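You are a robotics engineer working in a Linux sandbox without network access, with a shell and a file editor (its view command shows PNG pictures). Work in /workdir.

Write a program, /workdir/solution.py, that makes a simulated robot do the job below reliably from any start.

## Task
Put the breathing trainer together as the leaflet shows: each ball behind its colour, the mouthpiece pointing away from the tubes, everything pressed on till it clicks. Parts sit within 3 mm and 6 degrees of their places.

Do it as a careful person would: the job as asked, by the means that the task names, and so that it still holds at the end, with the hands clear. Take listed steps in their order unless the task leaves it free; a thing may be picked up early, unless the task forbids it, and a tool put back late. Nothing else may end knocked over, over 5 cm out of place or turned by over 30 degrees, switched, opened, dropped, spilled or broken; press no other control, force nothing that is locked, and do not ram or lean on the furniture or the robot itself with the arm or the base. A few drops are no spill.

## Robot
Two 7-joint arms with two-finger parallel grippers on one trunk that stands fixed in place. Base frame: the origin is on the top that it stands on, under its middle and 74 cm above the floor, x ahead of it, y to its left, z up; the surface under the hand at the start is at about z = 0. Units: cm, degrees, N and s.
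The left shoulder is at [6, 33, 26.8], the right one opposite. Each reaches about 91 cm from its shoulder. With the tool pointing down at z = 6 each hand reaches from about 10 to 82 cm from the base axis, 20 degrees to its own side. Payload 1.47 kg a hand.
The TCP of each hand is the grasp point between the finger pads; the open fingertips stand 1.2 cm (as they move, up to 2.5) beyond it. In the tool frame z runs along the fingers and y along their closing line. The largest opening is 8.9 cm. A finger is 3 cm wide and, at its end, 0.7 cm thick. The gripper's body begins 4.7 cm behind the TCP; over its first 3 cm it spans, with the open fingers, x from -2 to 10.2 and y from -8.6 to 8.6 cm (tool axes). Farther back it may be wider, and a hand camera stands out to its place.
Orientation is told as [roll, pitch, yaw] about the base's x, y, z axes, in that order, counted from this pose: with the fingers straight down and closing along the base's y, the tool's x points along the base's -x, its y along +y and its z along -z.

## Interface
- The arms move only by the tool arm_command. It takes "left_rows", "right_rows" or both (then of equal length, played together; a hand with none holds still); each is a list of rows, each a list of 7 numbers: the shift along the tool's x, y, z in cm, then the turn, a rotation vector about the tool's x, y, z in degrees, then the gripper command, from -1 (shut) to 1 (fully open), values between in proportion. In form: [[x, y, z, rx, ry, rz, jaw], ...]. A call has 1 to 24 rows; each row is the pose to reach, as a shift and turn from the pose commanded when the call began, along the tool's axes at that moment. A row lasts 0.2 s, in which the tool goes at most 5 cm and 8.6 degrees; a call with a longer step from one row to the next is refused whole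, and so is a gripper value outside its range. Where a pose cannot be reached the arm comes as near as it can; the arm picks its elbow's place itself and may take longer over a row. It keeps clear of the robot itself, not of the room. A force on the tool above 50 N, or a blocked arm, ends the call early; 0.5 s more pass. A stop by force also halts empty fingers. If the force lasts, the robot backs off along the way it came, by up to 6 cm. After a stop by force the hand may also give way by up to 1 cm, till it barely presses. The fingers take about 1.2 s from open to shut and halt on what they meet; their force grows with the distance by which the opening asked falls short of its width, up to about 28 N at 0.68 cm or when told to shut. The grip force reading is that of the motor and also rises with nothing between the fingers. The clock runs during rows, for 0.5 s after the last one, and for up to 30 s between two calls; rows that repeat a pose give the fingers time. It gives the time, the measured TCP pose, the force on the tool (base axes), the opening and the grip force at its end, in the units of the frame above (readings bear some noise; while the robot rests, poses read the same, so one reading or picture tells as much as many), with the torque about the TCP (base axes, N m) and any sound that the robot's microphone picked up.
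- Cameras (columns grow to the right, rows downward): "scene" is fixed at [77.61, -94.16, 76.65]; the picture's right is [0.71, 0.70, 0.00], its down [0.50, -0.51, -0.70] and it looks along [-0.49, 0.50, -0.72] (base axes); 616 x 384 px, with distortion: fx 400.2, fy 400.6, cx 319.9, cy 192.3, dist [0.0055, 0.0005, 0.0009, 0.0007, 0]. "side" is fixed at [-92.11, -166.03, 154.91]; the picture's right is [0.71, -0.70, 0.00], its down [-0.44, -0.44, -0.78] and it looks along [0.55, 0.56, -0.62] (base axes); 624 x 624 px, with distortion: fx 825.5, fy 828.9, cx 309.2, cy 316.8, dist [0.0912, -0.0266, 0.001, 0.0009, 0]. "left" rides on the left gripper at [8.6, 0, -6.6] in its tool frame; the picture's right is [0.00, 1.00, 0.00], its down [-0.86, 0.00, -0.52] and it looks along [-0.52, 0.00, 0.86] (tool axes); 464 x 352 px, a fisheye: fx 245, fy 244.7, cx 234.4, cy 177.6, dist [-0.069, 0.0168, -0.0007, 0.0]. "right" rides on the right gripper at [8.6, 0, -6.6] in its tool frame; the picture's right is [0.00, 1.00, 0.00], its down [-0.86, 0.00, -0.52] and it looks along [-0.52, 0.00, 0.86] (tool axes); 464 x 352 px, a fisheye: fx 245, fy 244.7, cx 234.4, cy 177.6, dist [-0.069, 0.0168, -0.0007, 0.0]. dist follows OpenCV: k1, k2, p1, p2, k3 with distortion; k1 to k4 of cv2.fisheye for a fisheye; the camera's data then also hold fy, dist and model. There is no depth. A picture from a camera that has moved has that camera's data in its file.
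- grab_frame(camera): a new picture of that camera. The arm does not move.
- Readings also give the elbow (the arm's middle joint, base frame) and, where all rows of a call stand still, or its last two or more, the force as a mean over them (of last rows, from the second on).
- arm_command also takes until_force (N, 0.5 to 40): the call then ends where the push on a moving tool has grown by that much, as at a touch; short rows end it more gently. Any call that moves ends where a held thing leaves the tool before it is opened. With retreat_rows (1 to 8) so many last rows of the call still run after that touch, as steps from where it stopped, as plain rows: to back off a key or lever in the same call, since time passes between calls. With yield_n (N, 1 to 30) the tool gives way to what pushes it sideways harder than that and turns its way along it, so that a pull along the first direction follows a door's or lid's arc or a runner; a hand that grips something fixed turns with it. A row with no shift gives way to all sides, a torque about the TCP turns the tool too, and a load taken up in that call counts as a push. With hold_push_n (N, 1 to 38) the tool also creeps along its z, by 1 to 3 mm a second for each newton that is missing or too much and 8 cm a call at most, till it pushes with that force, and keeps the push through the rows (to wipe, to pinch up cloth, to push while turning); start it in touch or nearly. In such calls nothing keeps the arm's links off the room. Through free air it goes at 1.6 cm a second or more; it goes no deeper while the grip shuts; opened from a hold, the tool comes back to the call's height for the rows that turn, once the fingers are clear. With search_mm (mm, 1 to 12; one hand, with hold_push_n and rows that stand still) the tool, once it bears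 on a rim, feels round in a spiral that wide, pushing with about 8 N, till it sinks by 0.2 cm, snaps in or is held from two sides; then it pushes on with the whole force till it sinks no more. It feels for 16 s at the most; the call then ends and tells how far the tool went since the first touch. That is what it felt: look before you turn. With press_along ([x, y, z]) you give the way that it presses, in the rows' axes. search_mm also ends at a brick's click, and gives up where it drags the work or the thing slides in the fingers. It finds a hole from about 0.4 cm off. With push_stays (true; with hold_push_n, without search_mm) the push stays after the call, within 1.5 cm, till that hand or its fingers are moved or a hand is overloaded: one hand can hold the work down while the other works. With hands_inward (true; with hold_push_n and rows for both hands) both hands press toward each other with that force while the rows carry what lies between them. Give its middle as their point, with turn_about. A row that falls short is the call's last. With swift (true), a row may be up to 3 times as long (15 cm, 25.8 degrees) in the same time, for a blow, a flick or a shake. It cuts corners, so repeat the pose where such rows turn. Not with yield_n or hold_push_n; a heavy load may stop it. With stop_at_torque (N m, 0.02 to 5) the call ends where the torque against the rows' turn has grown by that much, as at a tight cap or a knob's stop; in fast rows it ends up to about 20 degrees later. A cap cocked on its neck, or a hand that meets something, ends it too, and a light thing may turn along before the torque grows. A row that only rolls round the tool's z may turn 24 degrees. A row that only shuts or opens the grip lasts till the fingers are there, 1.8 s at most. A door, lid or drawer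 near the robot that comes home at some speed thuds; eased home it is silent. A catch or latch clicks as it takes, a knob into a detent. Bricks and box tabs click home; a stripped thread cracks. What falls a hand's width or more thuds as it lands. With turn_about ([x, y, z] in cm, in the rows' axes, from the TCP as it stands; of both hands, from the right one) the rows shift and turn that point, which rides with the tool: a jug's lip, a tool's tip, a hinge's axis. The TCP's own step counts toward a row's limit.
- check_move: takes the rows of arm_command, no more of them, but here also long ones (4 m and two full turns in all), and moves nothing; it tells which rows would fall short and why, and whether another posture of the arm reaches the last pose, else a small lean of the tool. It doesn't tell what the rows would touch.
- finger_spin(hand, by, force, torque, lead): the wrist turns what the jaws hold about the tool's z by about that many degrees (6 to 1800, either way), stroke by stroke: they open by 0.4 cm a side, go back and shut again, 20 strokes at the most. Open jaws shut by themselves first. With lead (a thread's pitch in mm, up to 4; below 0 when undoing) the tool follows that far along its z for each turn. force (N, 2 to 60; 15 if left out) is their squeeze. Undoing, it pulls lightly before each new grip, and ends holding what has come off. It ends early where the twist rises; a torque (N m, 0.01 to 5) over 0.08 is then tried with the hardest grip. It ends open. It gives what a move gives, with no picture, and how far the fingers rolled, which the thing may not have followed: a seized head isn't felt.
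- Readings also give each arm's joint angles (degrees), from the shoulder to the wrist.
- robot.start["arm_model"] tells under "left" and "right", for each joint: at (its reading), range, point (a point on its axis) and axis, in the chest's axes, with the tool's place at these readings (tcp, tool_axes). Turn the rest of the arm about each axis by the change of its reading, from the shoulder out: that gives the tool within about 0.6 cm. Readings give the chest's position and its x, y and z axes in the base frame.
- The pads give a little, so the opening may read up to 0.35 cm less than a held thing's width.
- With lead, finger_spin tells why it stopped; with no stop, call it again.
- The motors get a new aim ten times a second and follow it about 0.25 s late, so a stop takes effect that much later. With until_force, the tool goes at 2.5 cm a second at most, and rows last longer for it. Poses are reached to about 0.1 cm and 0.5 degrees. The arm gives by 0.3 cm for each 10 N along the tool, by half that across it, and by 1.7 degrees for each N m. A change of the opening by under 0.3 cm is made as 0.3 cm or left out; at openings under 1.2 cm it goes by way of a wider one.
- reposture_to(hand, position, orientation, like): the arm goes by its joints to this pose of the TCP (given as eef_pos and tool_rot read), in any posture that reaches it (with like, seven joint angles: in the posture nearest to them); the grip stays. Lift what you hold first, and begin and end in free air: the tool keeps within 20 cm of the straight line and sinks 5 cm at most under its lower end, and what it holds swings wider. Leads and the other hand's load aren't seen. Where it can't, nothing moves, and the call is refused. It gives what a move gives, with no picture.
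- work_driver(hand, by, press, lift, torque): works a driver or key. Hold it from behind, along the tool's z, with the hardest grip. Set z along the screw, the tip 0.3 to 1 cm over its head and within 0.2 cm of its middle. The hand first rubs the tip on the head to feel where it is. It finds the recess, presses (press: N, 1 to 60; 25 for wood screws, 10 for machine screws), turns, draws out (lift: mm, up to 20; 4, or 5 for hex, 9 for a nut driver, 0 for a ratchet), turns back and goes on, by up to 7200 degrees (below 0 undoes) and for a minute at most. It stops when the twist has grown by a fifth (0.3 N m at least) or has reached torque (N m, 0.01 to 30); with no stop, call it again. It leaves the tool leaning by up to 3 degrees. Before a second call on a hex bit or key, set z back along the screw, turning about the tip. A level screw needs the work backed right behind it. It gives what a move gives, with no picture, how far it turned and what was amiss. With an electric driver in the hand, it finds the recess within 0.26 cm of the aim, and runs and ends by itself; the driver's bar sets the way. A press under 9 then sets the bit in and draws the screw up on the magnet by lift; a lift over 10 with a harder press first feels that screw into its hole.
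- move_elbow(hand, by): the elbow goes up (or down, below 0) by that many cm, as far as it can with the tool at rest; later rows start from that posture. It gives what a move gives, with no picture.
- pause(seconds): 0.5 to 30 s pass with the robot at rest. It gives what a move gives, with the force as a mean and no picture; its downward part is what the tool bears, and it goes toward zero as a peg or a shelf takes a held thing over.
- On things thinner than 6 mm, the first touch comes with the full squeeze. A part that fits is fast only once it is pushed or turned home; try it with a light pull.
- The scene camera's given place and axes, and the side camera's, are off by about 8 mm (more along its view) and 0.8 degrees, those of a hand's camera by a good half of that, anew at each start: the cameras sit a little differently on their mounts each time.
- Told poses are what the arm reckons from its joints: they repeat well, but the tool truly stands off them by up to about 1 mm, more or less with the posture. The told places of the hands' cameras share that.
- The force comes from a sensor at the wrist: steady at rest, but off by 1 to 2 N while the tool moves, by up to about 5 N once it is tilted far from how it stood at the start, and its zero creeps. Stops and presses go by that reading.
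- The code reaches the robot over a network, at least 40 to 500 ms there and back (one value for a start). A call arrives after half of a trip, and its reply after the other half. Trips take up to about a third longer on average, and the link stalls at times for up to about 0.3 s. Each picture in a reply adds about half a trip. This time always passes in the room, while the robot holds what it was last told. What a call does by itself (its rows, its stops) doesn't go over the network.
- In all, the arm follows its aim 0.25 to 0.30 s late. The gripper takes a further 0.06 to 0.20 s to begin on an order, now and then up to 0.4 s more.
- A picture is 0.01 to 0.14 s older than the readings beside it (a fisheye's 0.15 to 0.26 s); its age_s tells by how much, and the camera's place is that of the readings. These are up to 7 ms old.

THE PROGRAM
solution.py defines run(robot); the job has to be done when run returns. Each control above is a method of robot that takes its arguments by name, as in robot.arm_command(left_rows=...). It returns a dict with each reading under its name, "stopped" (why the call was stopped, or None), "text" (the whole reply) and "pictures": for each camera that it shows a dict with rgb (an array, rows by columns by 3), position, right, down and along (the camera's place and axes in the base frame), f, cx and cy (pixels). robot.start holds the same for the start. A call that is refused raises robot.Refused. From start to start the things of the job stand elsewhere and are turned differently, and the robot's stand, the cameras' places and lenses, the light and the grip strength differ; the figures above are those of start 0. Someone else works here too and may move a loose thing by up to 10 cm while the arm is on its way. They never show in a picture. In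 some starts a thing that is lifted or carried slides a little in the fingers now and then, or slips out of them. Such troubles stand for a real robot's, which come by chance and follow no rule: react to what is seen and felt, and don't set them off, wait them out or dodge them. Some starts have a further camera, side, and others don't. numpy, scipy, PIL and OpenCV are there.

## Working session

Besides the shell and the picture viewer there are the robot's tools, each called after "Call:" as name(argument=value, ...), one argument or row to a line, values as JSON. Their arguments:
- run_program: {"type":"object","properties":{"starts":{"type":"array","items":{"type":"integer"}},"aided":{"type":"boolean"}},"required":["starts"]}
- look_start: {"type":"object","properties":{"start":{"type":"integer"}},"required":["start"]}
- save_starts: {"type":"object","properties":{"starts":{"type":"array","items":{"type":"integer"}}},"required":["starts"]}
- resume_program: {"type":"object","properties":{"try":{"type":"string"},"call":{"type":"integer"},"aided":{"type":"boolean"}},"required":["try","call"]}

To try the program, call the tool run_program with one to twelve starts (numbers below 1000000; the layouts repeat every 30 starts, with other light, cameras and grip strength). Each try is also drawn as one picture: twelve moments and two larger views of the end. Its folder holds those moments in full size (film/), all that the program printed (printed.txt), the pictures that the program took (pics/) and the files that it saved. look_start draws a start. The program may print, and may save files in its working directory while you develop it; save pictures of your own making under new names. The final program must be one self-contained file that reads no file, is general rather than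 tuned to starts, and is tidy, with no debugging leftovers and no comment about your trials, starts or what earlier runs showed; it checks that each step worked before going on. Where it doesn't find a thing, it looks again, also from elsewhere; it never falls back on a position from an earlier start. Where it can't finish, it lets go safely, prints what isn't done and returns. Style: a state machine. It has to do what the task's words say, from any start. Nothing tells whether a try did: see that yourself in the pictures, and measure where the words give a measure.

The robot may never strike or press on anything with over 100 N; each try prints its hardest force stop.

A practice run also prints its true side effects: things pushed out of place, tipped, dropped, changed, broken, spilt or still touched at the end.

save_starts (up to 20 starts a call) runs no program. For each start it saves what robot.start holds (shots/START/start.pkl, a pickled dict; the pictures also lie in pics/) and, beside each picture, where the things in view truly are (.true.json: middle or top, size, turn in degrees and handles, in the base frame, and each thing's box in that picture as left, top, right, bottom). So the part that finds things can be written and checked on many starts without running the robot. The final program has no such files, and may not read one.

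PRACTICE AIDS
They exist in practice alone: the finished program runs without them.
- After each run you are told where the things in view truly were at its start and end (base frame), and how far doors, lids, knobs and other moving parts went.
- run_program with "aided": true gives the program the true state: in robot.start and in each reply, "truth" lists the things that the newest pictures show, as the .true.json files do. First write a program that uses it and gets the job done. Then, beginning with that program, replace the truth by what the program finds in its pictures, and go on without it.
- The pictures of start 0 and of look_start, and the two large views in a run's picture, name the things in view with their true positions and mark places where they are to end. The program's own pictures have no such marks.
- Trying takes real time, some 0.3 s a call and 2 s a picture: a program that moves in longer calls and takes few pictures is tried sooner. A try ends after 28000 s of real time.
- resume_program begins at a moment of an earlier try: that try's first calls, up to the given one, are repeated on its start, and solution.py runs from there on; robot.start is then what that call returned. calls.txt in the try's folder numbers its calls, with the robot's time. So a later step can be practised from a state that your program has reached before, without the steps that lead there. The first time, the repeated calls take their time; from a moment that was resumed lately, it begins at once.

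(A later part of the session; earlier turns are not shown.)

```bash
cd /workdir; tail -n +151 dump.txt | grep -v -e 'clear tube' -e 'yellow ball' -e 'green ball' | sed 's/\[2.5, 4.6, 3.1\]//; s/\[3.8, 3.8, 3.8\]//; s/\[15.2, 10.8, 13.7\]//; s/\[14.2, 4.0, 1.8\]//; s/\[2.1, 2.1, 2.1\]//; s/\[3.4, 3.4, 1.0\]//' | tr -s ' ' | tr '\n' ';' | sed 's/==/\n==/g; s/ other[^;]*;//g'
```

```text
== 12 ['scene', 'right', 'left', 'side'] [39.04, -3.32, 28.84] [6.78, -73.08, 31.65] [ 82.53 -31.72 81.57] [-0.0, 0.01, 26.8]; air filter [3.1, -51.1, 1.9] -58.0 0; filter holder [22.0, -69.0, 0.5] -90.0 0; mouthpiece [22.1, -82.9, 1.6] -32.0 0; red ball [23.9, -35.1, 1.7] -54.0 106; trainer base [19.1, -54.2, 6.9] -23.0 0; trainer cover [34.9, -57.3, 0.9] -96.0 0;
== 13 ['scene', 'right', 'left', 'side'] [49.9, -0.61, 33.29] [6.82, -73.06, 30.29] [ 67.51 -81.01 90.22] [0.01, -0.0, 26.8]; air filter [15.0, -65.8, 1.9] -14.0 0; filter holder [27.0, -64.0, 0.5] -90.0 0; mouthpiece [24.2, -73.4, 1.2] -70.0 94; red ball [21.0, -32.6, 1.7] -176.0 0; trainer base [31.5, -49.0, 6.9] 129.0 0; trainer cover [36.9, -76.3, 0.9] 175.0 0;
== 14 ['scene', 'right', 'left', 'side'] [46.27, -1.08, 27.91] [6.78, -73.04, 35.81] [ 51.54 -95.42 79.12] [-0.01, 0.0, 26.8]; air filter [38.4, -51.6, 1.9] -64.0 0; mouthpiece [19.1, -71.7, 1.2] -29.0 94; red ball [22.8, -28.9, 1.7] 145.0 0; trainer base [24.8, -49.0, 6.9] 69.0 0; trainer cover [11.6, -61.9, 0.9] 90.0 0;
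== 15 ['scene', 'right', 'left', 'side'] [38.89, 4.23, 29.34] [34.47, -30.89, 33.23] [-7. 31.53 85.14] [-0.0, 0.0, 26.79]; air filter [35.0, -34.4, 1.9] 172.0 0; filter holder [22.0, -29.0, 0.5] -90.0 0; mouthpiece [14.5, -40.4, 1.6] -39.0 0; red ball [10.1, 4.4, 1.7] 151.0 0; trainer base [18.0, -16.1, 6.9] 179.0 0; trainer cover [34.1, -7.3, 0.9] -93.0 0;
== 16 ['scene', 'right', 'left', 'side'] [39.01, -4.25, 28.86] [6.84, -73.04, 30.35] [ 46.5 -104.44 72.25] [0.01, 0.01, 26.8]; air filter [12.1, -52.4, 1.9] -27.0 0; mouthpiece [20.2, -75.9, 1.6] -68.0 0; red ball [19.4, -30.2, 1.7] 157.0 0; trainer base [30.1, -48.5, 6.9] 8.0 0; trainer cover [46.1, -69.0, 0.9] 172.0 0;
== 17 ['scene', 'right', 'left', 'side'] [39.05, -2.76, 33.59] [6.8, -72.95, 25.34] [ 52.09 -91.18 86.97] [-0.0, 0.01, 26.78]; air filter [9.2, -59.6, 1.9] 4.0 0; filter holder [22.0, -69.0, 0.5] -90.0 0; mouthpiece [10.6, -75.0, 1.6] -34.0 0; red ball [23.1, -38.3, 1.7] -158.0 0; trainer base [21.0, -53.0, 6.9] -87.0 0; trainer cover [34.1, -73.5, 0.9] 103.0 0;
== 18 ['scene', 'right', 'left', 'side'] [46.28, 1.13, 29.01] [44.58, -46.01, 25.13] [35.84 49.59 72.11] [0.0, -0.01, 26.79]; air filter [24.0, -47.1, 1.9] 32.0 0; filter holder [22.0, -29.0, 0.5] -90.0 0; mouthpiece [27.2, -39.9, 1.6] -62.0 0; red ball [12.6, 2.6, 1.7] 173.0 0; trainer base [18.9, -13.3, 6.9] 6.0 0; trainer cover [35.7, -30.3, 0.9] 87.0 0;
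== 19 ['scene', 'right', 'left', 'side'] [38.83, -5.03, 29.14] [39.77, -50.21, 31.87] [ 17.58 -100.93 67.32] [0.0, 0.02, 26.79]; air filter [37.5, -36.9, 1.9] 158.0 0; filter holder [27.0, -54.0, 0.5] -90.0 0; mouthpiece [18.6, -55.1, 1.2] 56.0 94; red ball [17.5, -23.7, 1.7] -163.0 6; trainer base [23.5, -39.9, 6.9] -149.0 0; trainer cover [38.4, -48.9, 0.9] 105.0 0;
== 20 ['scene', 'right', 'left', 'side'] [52.33, -0.37, 26.25] [6.86, -73.05, 35.68] [ 8.92 -116.09 66. ] [0.01, -0.0, 26.78]; air filter [37.0, -47.6, 1.9] -22.0 0; mouthpiece [19.0, -73.2, 1.6] -63.0 0; red ball [21.2, -35.1, 1.7] 174.0 0; trainer base [17.8, -51.0, 6.9] -103.0 0; trainer cover [33.8, -67.8, 0.9] 86.0 0;
== 21 ['scene', 'right', 'left', 'side'] [46.22, -1.23, 29.07] [34.22, -50.29, 36.16] [18.82 24.89 82.67] [-0.01, 0.02, 26.81]; air filter [14.3, -69.3, 1.9] 41.0 0; filter holder [27.0, -54.0, 0.5] -90.0 0; mouthpiece [21.1, -63.4, 1.2] 174.0 94; red ball [13.6, -22.0, 1.7] 163.0 0; trainer base [30.8, -38.5, 6.9] 95.0 0; trainer cover [38.8, -58.4, 0.9] -20.0 0;
== 22 ['scene', 'right', 'left', 'side'] [38.92, -4.15, 33.69] [45.37, -45.25, 25.67] [-11.49 34.76 76.57] [0.0, -0.01, 26.82]; air filter [18.5, -15.5, 1.9] 174.0 0; filter holder [22.0, -39.0, 0.5] -90.0 0; mouthpiece [19.0, -49.6, 1.2] -156.0 94; red ball [10.2, -8.6, 1.7] 169.0 0; trainer base [31.6, -23.4, 6.9] -99.0 0; trainer cover [35.1, -43.0, 0.9] 102.0 0;
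== 23 ['scene', 'right', 'left', 'side'] [45.44, -8.85, 29.63] [6.81, -73.05, 29.99] [ 74.69 -98.33 63.31] [0.0, -0.0, 26.82]; air filter [15.9, -51.6, 1.9] -81.0 0; filter holder [27.0, -59.0, 0.5] -90.0 0; mouthpiece [34.6, -55.3, 1.2] 11.0 94; red ball [18.7, -39.6, 1.7] -171.0 0; trainer base [38.6, -41.1, 6.9] 100.0 0; trainer cover [15.4, -76.7, 0.9] -174.0 0;
== 24 ['scene', 'right', 'left', 'side'] [38.45, -7.51, 34.81] [37.73, -51.78, 32.86] [ 85.4 -26.81 85.73] [0.02, -0.01, 26.8]; air filter [37.4, -36.0, 1.9] 81.0 0; filter holder [27.0, -44.0, 0.5] -90.0 0; mouthpiece [20.2, -53.8, 1.2] -143.0 94; red ball [18.9, -4.0, 1.7] 160.0 165; trainer base [23.6, -27.5, 6.9] 3.0 0; trainer cover [53.1, -53.5, 0.9] -178.0 0;
== 25 ['scene', 'right', 'left', 'side'] [53.98, -0.39, 25.2] [6.76, -73.06, 25.43] [ 5.12 24.09 81.38] [-0.0, -0.01, 26.81]; air filter [41.9, -50.6, 1.9] 140.0 0; filter holder [27.0, -64.0, 0.5] -90.0 0; mouthpiece [16.1, -68.5, 1.6] -62.0 0; red ball [27.3, -33.8, 1.7] -174.0 0; trainer base [26.0, -47.5, 6.9] -150.0 0; trainer cover [40.4, -70.8, 0.9] -107.0 0;
== 26 ['scene', 'right', 'left', 'side'] [45.49, -8.42, 26.54] [6.79, -73.07, 29.93] [ 4.93 -144.81 85.03] [0.01, -0.01, 26.81]; air filter [38.7, -55.4, 1.9] 40.0 0; mouthpiece [15.7, -67.6, 1.2] 8.0 94; red ball [21.3, -43.1, 1.1] 175.0 167; trainer base [22.4, -52.2, 6.9] -163.0 0; trainer cover [43.8, -76.2, 0.9] -167.0 0;
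== 27 ['scene', 'right', 'left', 'side'] [39.01, -3.35, 27.49] [6.8, -73.05, 33.97] [ 4.18 -112.46 68.59] [-0.01, -0.0, 26.79]; air filter [4.9, -61.1, 1.9] -143.0 0; mouthpiece [20.6, -78.5, 1.6] -86.0 0; red ball [24.2, -38.4, 1.7] -157.0 0; trainer base [19.9, -54.1, 6.9] -11.0 0; trainer cover [36.6, -58.6, 0.9] 76.0 0;
== 28 ['scene', 'right', 'left', 'side'] [54.16, -1.87, 25.38] [18.61, -71.01, 28.69] [ 84.48 -35.55 86. ] [-0.0, -0.03, 26.78]; air filter [17.7, -58.9, 1.9] -46.0 0; filter holder [27.0, -54.0, 0.5] -90.0 0; mouthpiece [22.9, -66.7, 1.6] -49.0 0; red ball [18.1, -23.3, 1.7] -165.0 0; trainer base [35.1, -37.7, 6.9] 113.0 0; trainer cover [44.0, -64.7, 0.9] -172.0 0;
== 29 ['scene', 'right', 'left', 'side'] [46.15, -2.95, 31.77] [6.81, -73.05, 26.25] [ 69.23 -62.89 89.5 ] [0.0, -0.01, 26.8]; air filter [17.0, -61.4, 1.9] -53.0 0; filter holder [27.0, -59.0, 0.5] -90.0 0; mouthpiece [35.1, -69.3, 1.2] -177.0 94; red ball [20.0, -28.0, 1.7] 152.0 0; trainer base [22.2, -46.4, 6.9] 85.0 0; trainer cover [34.2, -54.9, 0.9] -86.0 0;
```

View /workdir/pics/scenes0.png

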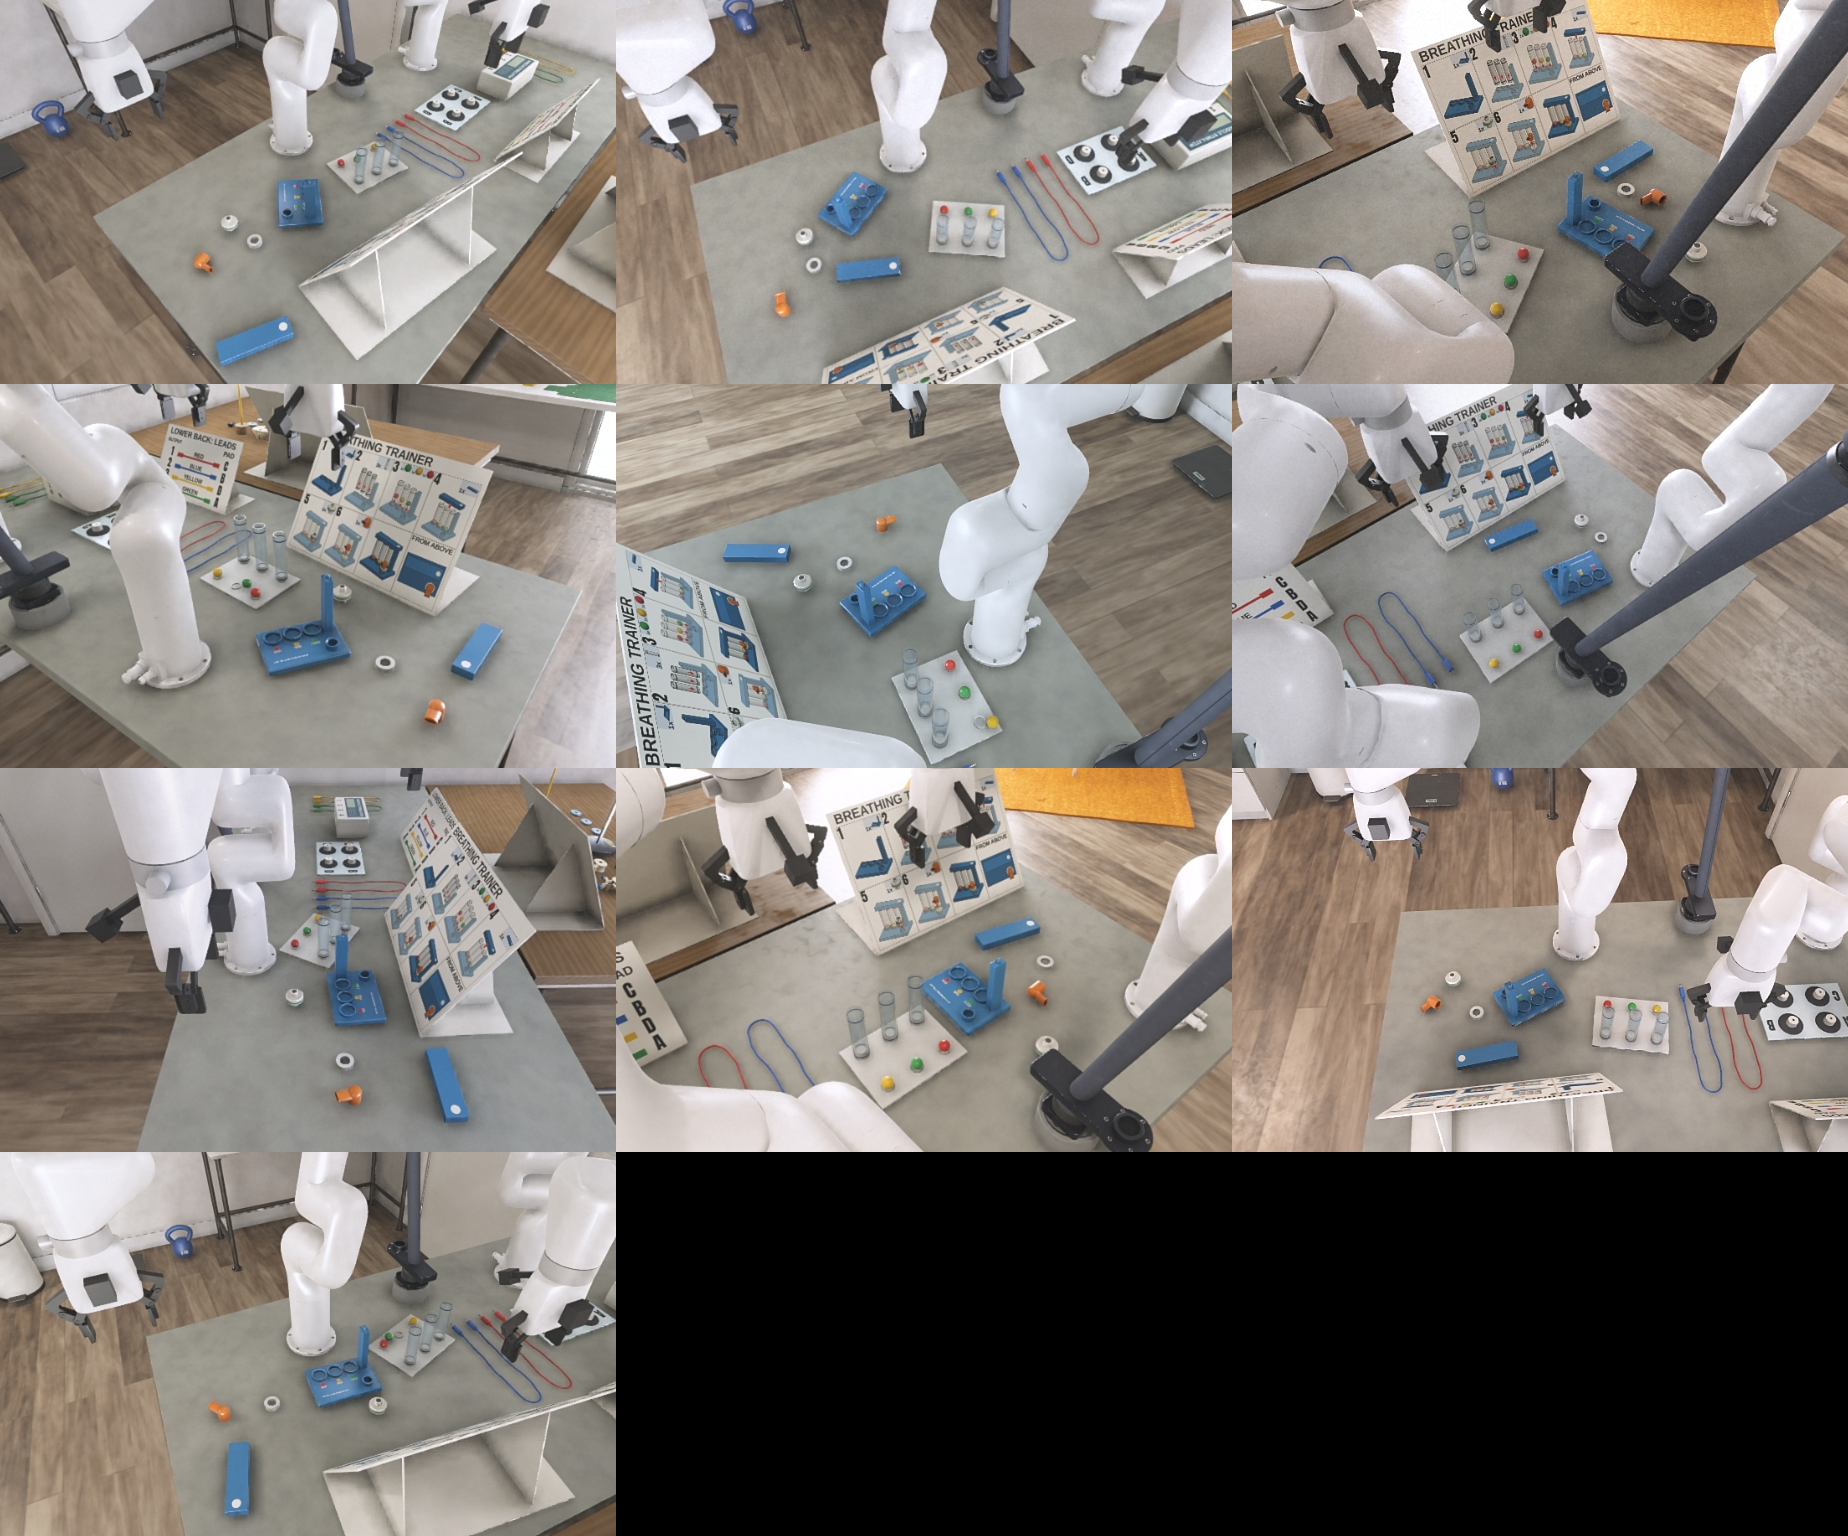

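View /workdir/pics/scenes1.png

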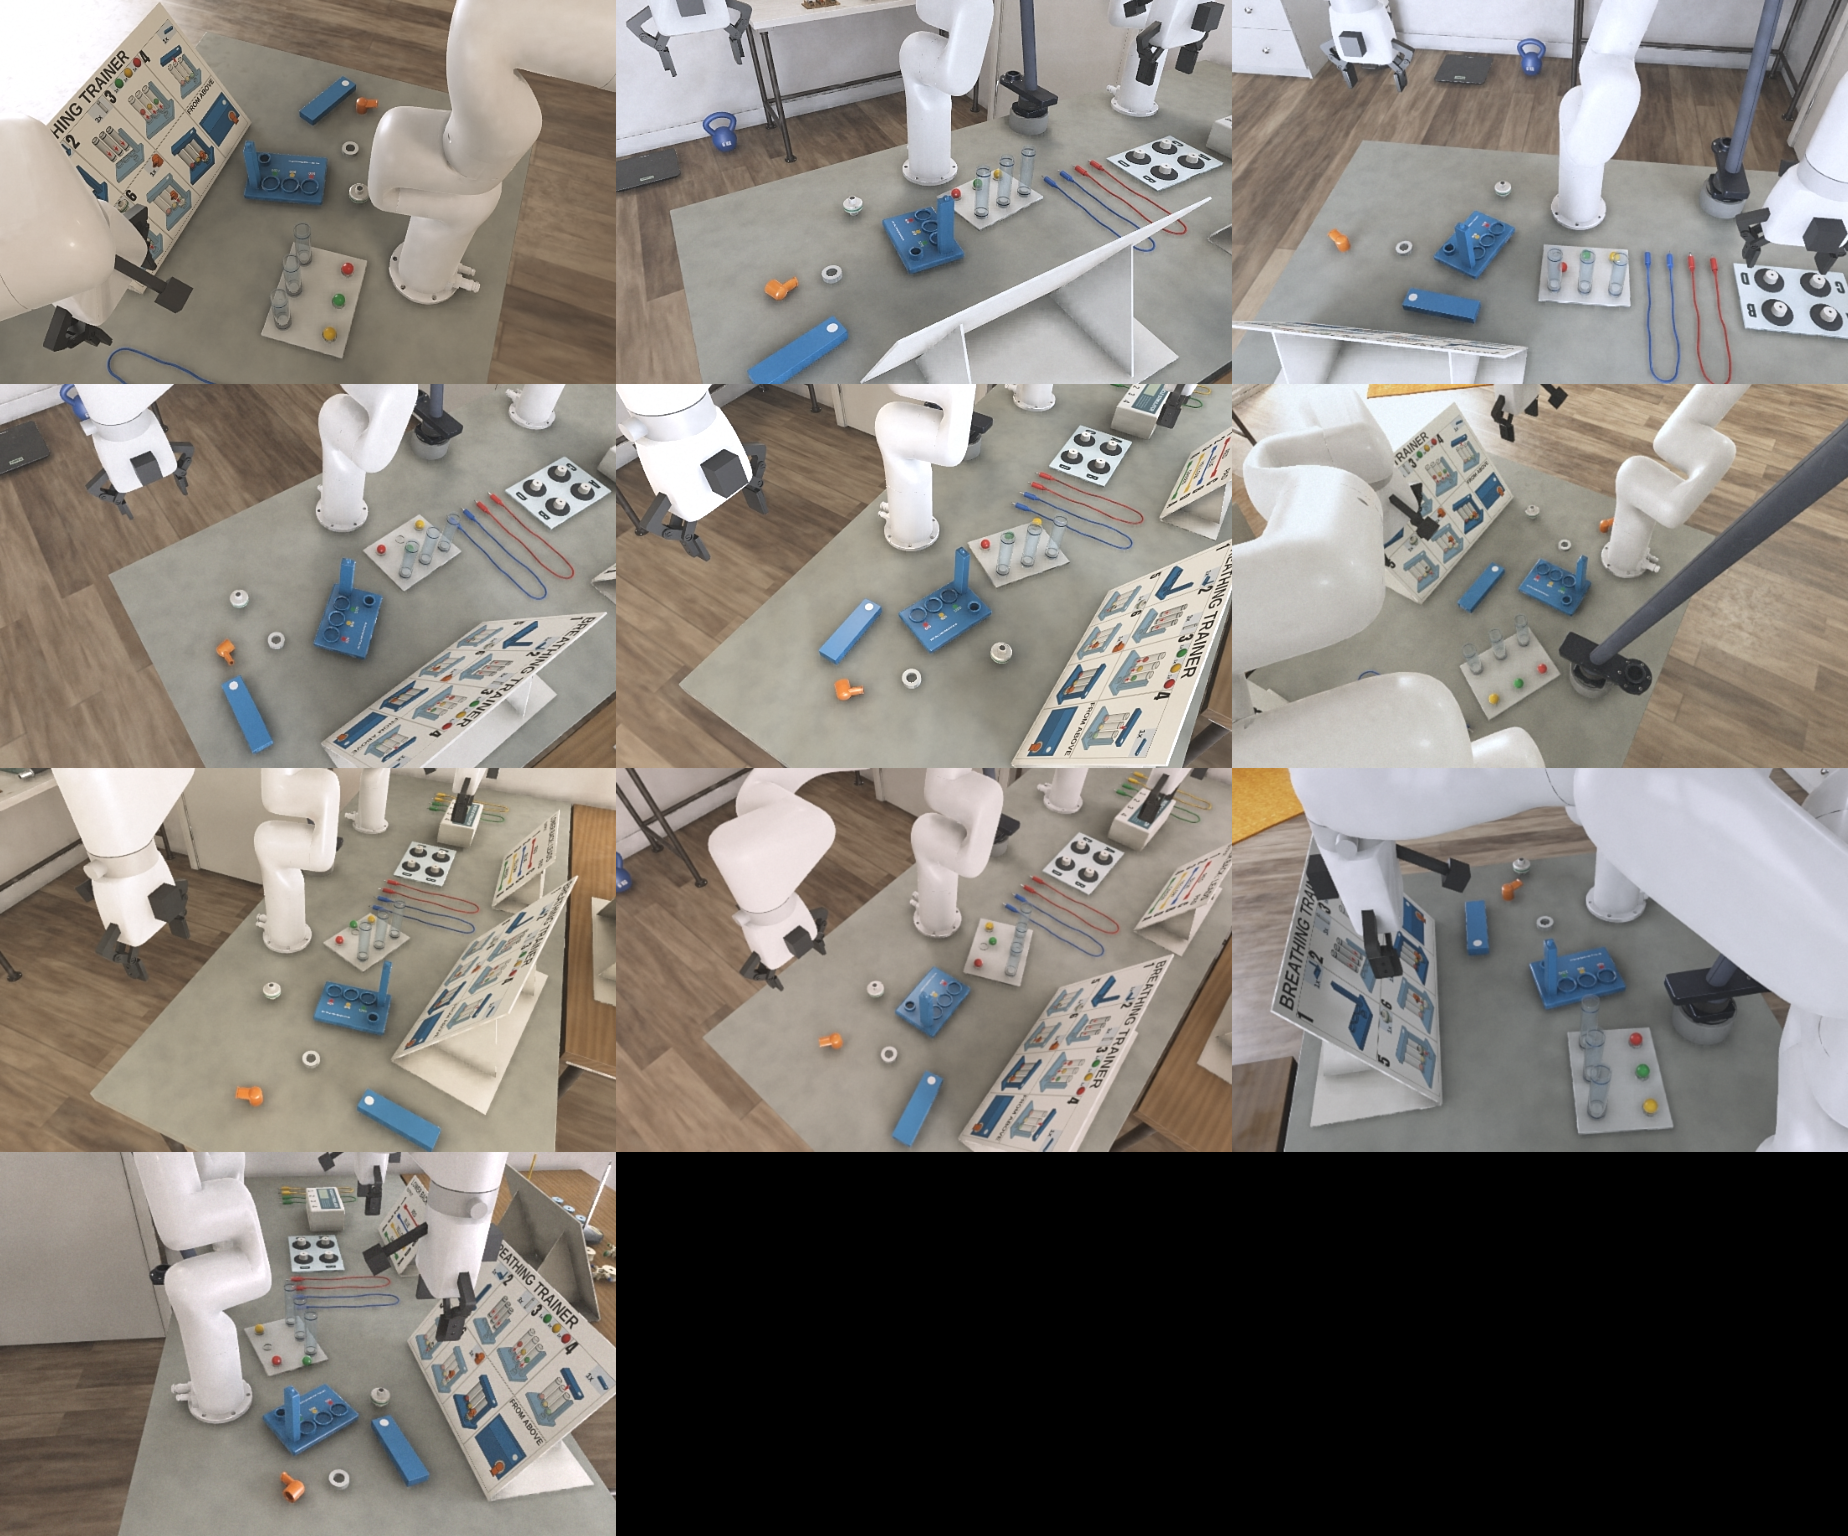

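View /workdir/pics/scenes2.png

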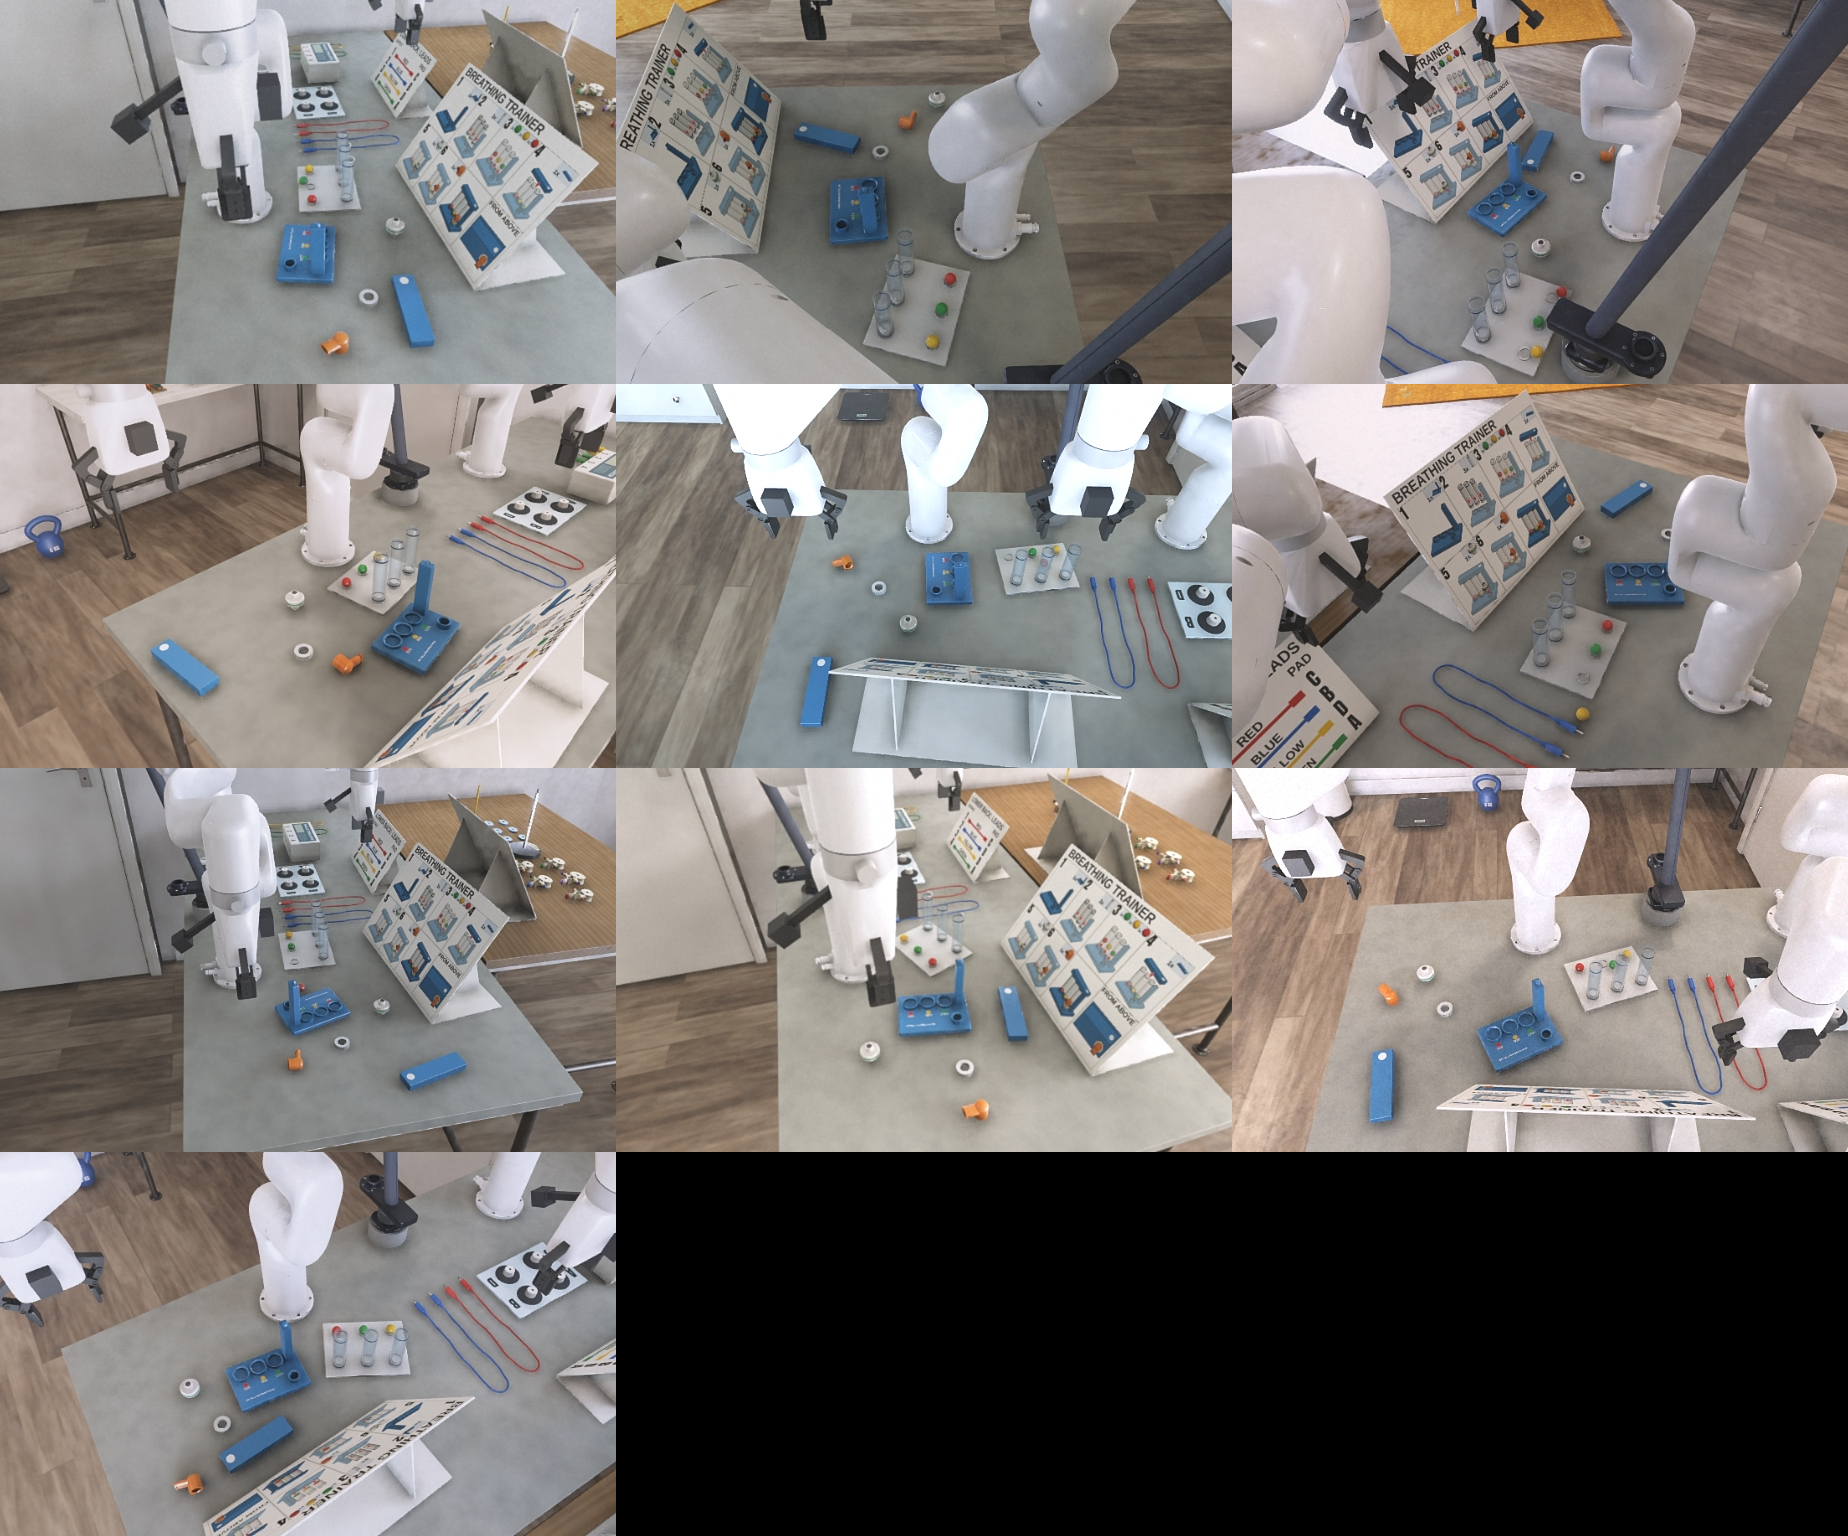

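```bash
cd /workdir; python3 - <<'E'
import json,pickle
for s in range(30):
    st=pickle.load(open(f'shots/{s}/start.pkl','rb'))
    T={}
    for c in st['pictures']:
        for t in json.load(open(f'shots/{s}/pics/000_{c}.true.json'))['things']:
            T[t['name']]=t
    p=st['pictures']['right']
    print(s,[ (T[k]['centre'],T[k]['size'],T[k]['yaw']) for k in ['leaflet'] if k in T], p['rgb'].shape,p['f'],p['model'], st['pictures']['scene']['rgb'].shape, st['pictures']['scene']['f'], st['right_tool_rot'], st['right_joint angles'][6])
E
```

```text
0 [] (352, 464, 3) 245.0 fisheye (384, 616, 3) 400.2 [0.0, 0.0, 0.0] 91.4
1 [] (352, 464, 3) 245.0 fisheye (384, 616, 3) 418.4 [0.0, 0.0, 0.0] 91.1
2 [([49.9, -15.1, 13.3], [42.0, 19.3, 26.5], -91.0)] (352, 464, 3) 245.0 fisheye (384, 616, 3) 518.1 [0.0, -0.1, 0.0] -140.8
3 [([56.5, -45.4, 13.3], [42.0, 19.3, 26.5], -96.0)] (352, 464, 3) 245.0 fisheye (384, 616, 3) 502.8 [0.0, 0.0, 0.0] 150.1
4 [] (352, 464, 3) 245.0 fisheye (384, 616, 3) 503.6 [0.0, 0.0, 0.0] 91.2
5 [([54.6, -15.5, 13.3], [42.0, 19.3, 26.5], -91.0)] (352, 464, 3) 245.0 fisheye (384, 616, 3) 391.2 [0.0, 0.0, 0.0] -148.2
6 [] (352, 464, 3) 245.0 fisheye (384, 616, 3) 433.3 [0.0, 0.0, 0.0] 91.7
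7 [([59.3, -19.4, 13.3], [42.0, 19.3, 26.5], -92.0)] (352, 464, 3) 245.0 fisheye (384, 616, 3) 508.9 [0.0, 0.0, 0.0] -140.9
8 [] (352, 464, 3) 245.0 fisheye (384, 616, 3) 530.0 [0.0, 0.0, -0.1] 93.2
9 [([53.0, -25.3, 13.3], [42.0, 19.3, 26.5], -95.0)] (352, 464, 3) 245.0 fisheye (384, 616, 3) 424.9 [0.0, 0.0, 0.0] 107.5
10 [] (352, 464, 3) 245.0 fisheye (384, 616, 3) 526.4 [0.0, 0.0, 0.0] 93.1
11 [] (352, 464, 3) 245.0 fisheye (384, 616, 3) 486.8 [0.0, 0.0, 0.0] 93.2
12 [] (352, 464, 3) 245.0 fisheye (384, 616, 3) 492.0 [-0.1, -0.1, -0.1] 93.1
13 [] (352, 464, 3) 245.0 fisheye (384, 616, 3) 483.6 [0.0, 0.0, 0.0] 91.3
14 [] (352, 464, 3) 245.0 fisheye (384, 616, 3) 476.2 [0.0, 0.0, -0.1] 93.1
15 [([53.8, -17.3, 13.3], [42.0, 19.3, 26.5], -91.0)] (352, 464, 3) 245.0 fisheye (384, 616, 3) 399.0 [0.0, 0.1, -0.1] -137.8
16 [] (352, 464, 3) 245.0 fisheye (384, 616, 3) 423.1 [0.0, 0.0, -0.1] 93.2
17 [] (352, 464, 3) 245.0 fisheye (384, 616, 3) 428.8 [0.1, 0.0, 0.1] 91.5
18 [([53.8, -13.4, 13.3], [42.0, 19.3, 26.5], -90.0)] (352, 464, 3) 245.0 fisheye (384, 616, 3) 530.0 [-0.1, 0.1, 0.1] 147.7
19 [([58.8, -38.5, 13.3], [42.0, 19.3, 26.5], -86.0)] (352, 464, 3) 245.0 fisheye (384, 616, 3) 470.3 [-0.1, 0.1, 0.0] 142.4
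20 [] (352, 464, 3) 245.0 fisheye (384, 616, 3) 447.3 [0.0, 0.0, 0.0] 91.6
21 [([59.4, -49.7, 13.3], [42.0, 19.3, 26.5], -87.0)] (352, 464, 3) 245.0 fisheye (384, 616, 3) 529.7 [0.0, -0.1, -0.2] 137.9
22 [([52.1, -32.4, 13.3], [42.0, 19.3, 26.5], -90.0)] (352, 464, 3) 245.0 fisheye (384, 616, 3) 466.7 [0.0, -0.1, -0.4] 149.4
23 [] (352, 464, 3) 245.0 fisheye (384, 616, 3) 488.1 [0.0, 0.0, 0.0] 91.4
24 [([56.0, -23.2, 13.3], [42.0, 19.3, 26.5], -93.0)] (352, 464, 3) 245.0 fisheye (384, 616, 3) 435.9 [0.1, 0.0, 0.0] 141.1
25 [] (352, 464, 3) 245.0 fisheye (384, 616, 3) 530.0 [0.0, -0.1, -0.2] 91.4
26 [] (352, 464, 3) 245.0 fisheye (384, 616, 3) 530.0 [0.0, 0.0, 0.0] 93.1
27 [] (352, 464, 3) 245.0 fisheye (384, 616, 3) 416.7 [0.0, 0.0, 0.0] 93.1
28 [([56.8, -26.7, 13.3], [42.0, 19.3, 26.5], -96.0)] (352, 464, 3) 245.0 fisheye (384, 616, 3) 464.4 [0.0, 0.0, 0.0] 109.1
29 [] (352, 464, 3) 245.0 fisheye (384, 616, 3) 480.3 [0.0, 0.0, 0.0] 91.6
```

```bash
mkdir -p /workdir/dev; cd /workdir; cat > dev/explib.py <<'E'
import numpy as np, pickle, time
from scipy.spatial.transform import Rotation as Rot
R0=np.diag([-1.,1,-1])
def rpy(r): return Rot.from_euler('xyz',r,degrees=True).as_matrix()@R0
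def down(yaw,pitch=0): return Rot.from_euler('z',yaw,degrees=True).as_matrix()@Rot.from_euler('y',pitch,degrees=True).as_matrix()@R0
class H:
    def __init__(s,robot,side='right'):
        s.r=robot; s.side=side; s.jaw=1.; s.last=robot.start; s.log=[]
    @property
    def p(s): return np.array(s.last[s.side+'_eef_pos'],float)
    @property
    def R(s): return rpy(s.last[s.side+'_tool_rot'])
    def go(s,p,R=None,jaw=None,step=4.,**kw):
        p=np.array(p,float)
        if R is None: R=s.R
        if jaw is not None: s.jaw=jaw
        for it in range(4):
            d=s.R.T@(p-s.p); w=Rot.from_matrix(s.R.T@R).as_rotvec(degrees=True)
            n=int(max(1,np.ceil(np.linalg.norm(d)/step),np.ceil(np.linalg.norm(w)/8)))
            rows=[list(map(float,np.r_[d*(i+1)/n,w*(i+1)/n,s.jaw])) for i in range(min(n,24))]
            t=time.time()
            s.last=s.r.arm_command(**{s.side+'_rows':rows},**kw)
            print('go',np.round(p,2),'->',s.last[s.side+'_eef_pos'],s.last[s.side+'_tool_rot'],s.last['stopped'],s.last[s.side+'_joint angles'],list(s.last.get('pictures',{})),'t',s.last['t'])
            if n<=24 or s.last['stopped']: break
        return s.last
    def snap(s,tag,cam=None):
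        r=s.r.grab_frame(camera=cam or s.side)
        s.log.append(dict(tag=tag,pic=r['pictures'][cam or s.side],p=s.p,R=s.R,truth=r.get('truth'),gap=s.last[s.side+'_finger_gap']))
        return r
    def save(s): pickle.dump(s.log,open('log.pkl','wb'))
CAM=np.array([8.6,0,-6.6]); AL=np.array([-.517,0,.856])
def lookat(h,tgt,dist,yaw,pitch=0):
    R=down(yaw,pitch)
    c=np.array(tgt,float)-dist*(R@AL)
    return c-R@CAM,R
E
cat dev/explib.py > solution.py; cat >> solution.py <<'E'
def run(robot):
    h=H(robot)
    print(robot.start.keys()); print(robot.start.get('truth'))
    print([m for m in dir(robot) if not m.startswith('_')])
    r=h.go([25,-50,32],down(0))
    print(r['text']); print(r.keys())
    r=h.snap('a'); print(r['text']); print(r.keys())
    # leaflet
    for y in (-30,-40,-50,-60):
        h.go([38,y,26],down(0,-25)); h.snap('leaf')
    for y in (-60,-50,-40,-30):
        h.go([36,y,20],down(0,-20)); h.snap('leaf')
    h.go([30,-50,25],down(0))
    h.save()
E
```

```text
(no output)
```

Call:
run_program(
  starts=[3],
  aided=true,
)

```text
start 3: the program ran to its end; ended at 20 s after 19 calls; force stops 0; side effects: none; picture: runs/004_start3/film.png
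truly, at the start (base frame, cm): trainer base middle [22.2, -49.2, 6.9], turned -36.0 degrees; red ball middle [28.9, -31.8, 1.7], turned 176.0 degrees; yellow ball middle [29.7, -19.8, 1.7], turned 176.0 degrees; green ball middle [30.5, -27.9, 1.7], turned 69.0 degrees; clear tube middle [37.7, -20.4, 6.4], turned 176.0 degrees; clear tube middle [37.3, -26.4, 6.4], turned 176.0 degrees; clear tube middle [36.9, -32.3, 6.4], turned 176.0 degrees; trainer cover middle [39.6, -76.0, 0.9], turned -180.0 degrees; air filter middle [38.7, -47.1, 1.9], turned -98.0 degrees; mouthpiece middle [20.6, -76.2, 1.6], turned -82.0 degrees; leaflet middle [56.5, -45.4, 13.3], turned -96.0 degrees; red lead middle [38.4, -1.3, 0.2]; blue lead middle [38.5, -10.3, 0.2]; peg drainer middle [33.3, -26.1, 1.0], turned -94.0 degrees; red plug middle [23.7, -3.6, 0.6], turned -90.0 degrees; blue plug middle [23.7, -8.0, 0.6], turned -90.0 degrees
truly, at the end (base frame, cm): trainer base middle [22.2, -49.2, 6.9], turned -36.0 degrees; red ball middle [28.9, -31.8, 1.7], turned 176.0 degrees; yellow ball middle [29.7, -19.8, 1.7], turned 176.0 degrees; green ball middle [30.5, -27.9, 1.7], turned 69.0 degrees; clear tube middle [37.7, -20.4, 6.4], turned 176.0 degrees; clear tube middle [37.3, -26.4, 6.4], turned 176.0 degrees; clear tube middle [36.9, -32.3, 6.4], turned 176.0 degrees; trainer cover middle [39.6, -76.0, 0.9], turned -180.0 degrees; air filter middle [38.7, -47.1, 1.9], turned -98.0 degrees; mouthpiece middle [20.6, -76.2, 1.6], turned -82.0 degrees; filter holder middle [27.0, -64.0, 0.5], turned -90.0 degrees; leaflet middle [56.5, -45.4, 13.3], turned -96.0 degrees; red lead middle [38.4, -1.3, 0.2]; blue lead middle [38.5, -10.3, 0.2]; peg drainer middle [33.3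, -26.1, 1.0], turned -94.0 degrees; red plug middle [23.7, -3.6, 0.6], turned -90.0 degrees
'Refused', 'start']
go [ 25. -50.  32.] -> [24.95, -49.98, 31.97] [0.1, 0.0, 0.0] None [-53.4, -45.1, 7.5, 138.6, 5.4, 86.3, 131.6] [] t 1.7
t: 1.7
left_eef_pos: [38.76, -5.42, 31.6]
left_tool_rot: [0.1, 0.0, 0.0]
left_ft_force: [0.1, 0.2, -0.1]
left_torque: [-0.03, 0.02, 0.0]
left_finger_gap: 8.88
left_finger_force: 0.0
left_joint angles: [44.4, 5.1, 5.5, 96.4, -0.5, 78.6, -130.1]
left_elbow: [11.2, 27.21, 55.51]
right_eef_pos: [24.95, -49.98, 31.97]
right_tool_rot: [0.1, 0.0, 0.0]
right_ft_force: [0.0, 0.0, 0.1]
right_torque: [-0.01, 0.0, -0.01]
right_finger_gap: 8.88
right_finger_force: 0.1
right_joint angles: [-53.4, -45.1, 7.5, 138.6, 5.4, 86.3, 131.6]
right_elbow: [-3.71, -18.9, 51.19]
right joints allow a turn about the tool's z of: [130.0, -360.0]
chest position: [-0.01, -0.01, 26.82]
chest axes: [[1.0, -0.0001, 0.0], [0.0001, 1.0, 0.0], [0.0, 0.0, 1.0]]
dict_keys(['stopped', 'text', 't', 'left_eef_pos', 'left_tool_rot', 'left_ft_force', 'left_torque', 'left_finger_gap', 'left_finger_force', 'left_joint angles', 'left_elbow', 'right_eef_pos', 'right_tool_rot', 'right_ft_force', 'right_torque', 'right_finger_gap', 'right_finger_force', 'right_joint angles', 'right_elbow', "right joints allow a turn about the tool's z of", 'chest position', 'chest axes', 'truth', 'pictures'])
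taken
dict_keys(['stopped', 'text', 'taken', 'truth', 'pictures'])
go [ 38. -30.  26.] -> [38.02, -30.01, 25.97] [-0.3, -24.9, -0.1] None [-35.4, -63.7, 34.6, 158.2, 41.7, 59.3, 153.5] [] t 4.1
go [ 38. -40.  26.] -> [38.0, -40.06, 25.97] [0.1, -24.9, 0.1] None [-43.3, -53.8, 22.8, 157.8, 36.0, 55.0, 137.9] [] t 5.8
go [ 38. -50.  26.] -> [38.03, -50.03, 26.03] [0.0, -25.0, 0.0] None [-50.3, -39.1, 13.6, 151.3, 31.2, 50.7, 125.1] [] t 7.6
go [ 38. -60.  26.] -> [38.05, -59.91, 25.98] [0.0, -24.9, 0.0] None [-54.5, -23.1, 6.2, 140.3, 28.1, 49.0, 115.4] [] t 10.1
go [ 36. -60.  20.] -> [36.05, -60.06, 19.99] [0.0, -20.3, 0.1] None [-55.1, -19.5, 6.9, 145.8, 26.1, 42.8, 113.9] [] t 12.4
go [ 36. -50.  20.] -> [35.91, -49.98, 19.98] [0.1, -20.1, -0.1] None [-49.4, -36.3, 14.2, 157.9, 29.4, 44.7, 124.6] [] t 14.1
go [ 36. -40.  20.] -> [36.04, -39.96, 20.03] [0.1, -20.1, -0.1] None [-40.2, -51.6, 24.3, 164.8, 35.1, 49.7, 139.0] [] t 15.7
go [ 36. -30.  20.] -> [36.02, -30.0, 19.98] [-0.3, -19.7, 0.0] None [-30.7, -60.8, 37.6, 165.0, 42.1, 54.8, 155.2] [] t 17.4
go [ 30. -50.  25.] -> [30.05, -50.1, 24.99] [0.3, -0.1, 0.1] None [-55.4, -37.6, 16.1, 144.9, 10.6, 72.0, 134.2] [] t 19.8
```

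```bash
cd /workdir; ls -R runs/004_start3 | head -60; cat runs/004_start3/calls.txt | head; head -c 1500 runs/004_start3/printed.txt; python3 - <<'E'
import pickle,numpy as np,cv2
L=pickle.load(open('runs/004_start3/log.pkl','rb'))
ims=[cv2.resize(e['pic']['rgb'][::-1,::-1,::-1],None,fx=2,fy=2,interpolation=cv2.INTER_CUBIC) for e in L]
cv2.imwrite('pics/leaf.png',np.vstack([np.hstack([ims[2],ims[3]]),np.hstack([ims[7],ims[6]])]))
E
```

```text
runs/004_start3:
calls.txt
film
film.png
log.pkl
pics
printed.txt
solution.py

runs/004_start3/film:
00_0s.png
01_0s.png
02_6s.png
03_6s.png
04_6s.png
05_12s.png
06_12s.png
07_17s.png
08_17s.png
09_17s.png
10_20s.png
11_20s.png

runs/004_start3/pics:
000_left.json
000_left.png
000_right.json
000_right.png
000_scene.json
000_scene.png
000_side.json
000_side.png
002_right.json
002_right.png
004_right.json
004_right.png
007_right.json
007_right.png
009_right.json
009_right.png
011_right.json
011_right.png
014_right.json
014_right.png
016_right.json
016_right.png
018_right.json
018_right.png
021_right.json
021_right.png
1 1.7 s arm_command
2 1.9 s grab_frame
3 4.1 s arm_command
4 4.3 s grab_frame
5 5.8 s arm_command
6 6.0 s grab_frame
7 7.6 s arm_command
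8 7.8 s grab_frame
9 10.1 s arm_command
10 10.3 s grab_frame
dict_keys(['stopped', 'text', 't', 'left_eef_pos', 'left_tool_rot', 'left_ft_force', 'left_torque', 'left_finger_gap', 'left_finger_force', 'left_joint angles', 'left_elbow', 'right_eef_pos', 'right_tool_rot', 'right_ft_force', 'right_torque', 'right_finger_gap', 'right_finger_force', 'right_joint angles', 'right_elbow', 'chest position', 'chest axes', 'truth', 'pictures', 'arm_model'])
[{'name': 'trainer base', 'centre': [22.2, -49.2, 6.9], 'size': [15.2, 10.8, 13.7], 'yaw': -36.0, 'tilt': 0, 'foot_top_z': [0.0, 13.7]}, {'name': 'red ball', 'centre': [28.9, -31.8, 1.7], 'size': [2.1, 2.1, 2.1], 'yaw': 176.0, 'tilt': 0, 'foot_top_z': [0.6, 2.7]}, {'name': 'yellow ball', 'centre': [29.7, -19.8, 1.7], 'size': [2.1, 2.1, 2.1], 'yaw': 176.0, 'tilt': 0, 'foot_top_z': [0.6, 2.7]}, {'name': 'green ball', 'centre': [30.5, -27.9, 1.7], 'size': [2.1, 2.1, 2.1], 'yaw': 69.0, 'tilt': 0, 'foot_top_z': [0.6, 2.7]}, {'name': 'clear tube', 'centre': [37.7, -20.4, 6.4], 'size': [2.8, 2.8, 11.5], 'yaw': 176.0, 'tilt': 0, 'foot_top_z': [0.6, 12.1]}, {'name': 'clear tube', 'centre': [37.3, -26.4, 6.4], 'size': [2.8, 2.8, 11.5], 'yaw': 176.0, 'tilt': 0, 'foot_top_z': [0.6, 12.1]}, {'name': 'clear tube', 'centre': [36.9, -32.3, 6.4], 'size': [2.8, 2.8, 11.5], 'yaw': 176.0, 'tilt': 0, 'foot_top_z': [0.6, 12.1]}, {'name': 'trainer cover', 'centre': [39.6, -76.0, 0.9], 'size': [14.2, 4.0, 1.8], 'yaw': -180.0, 'tilt': 0, 'foot_top_z': [0.0, 1.8]}, {'name': 'air filter', 'centre': [38.7, -47.1, 1.9], '
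```

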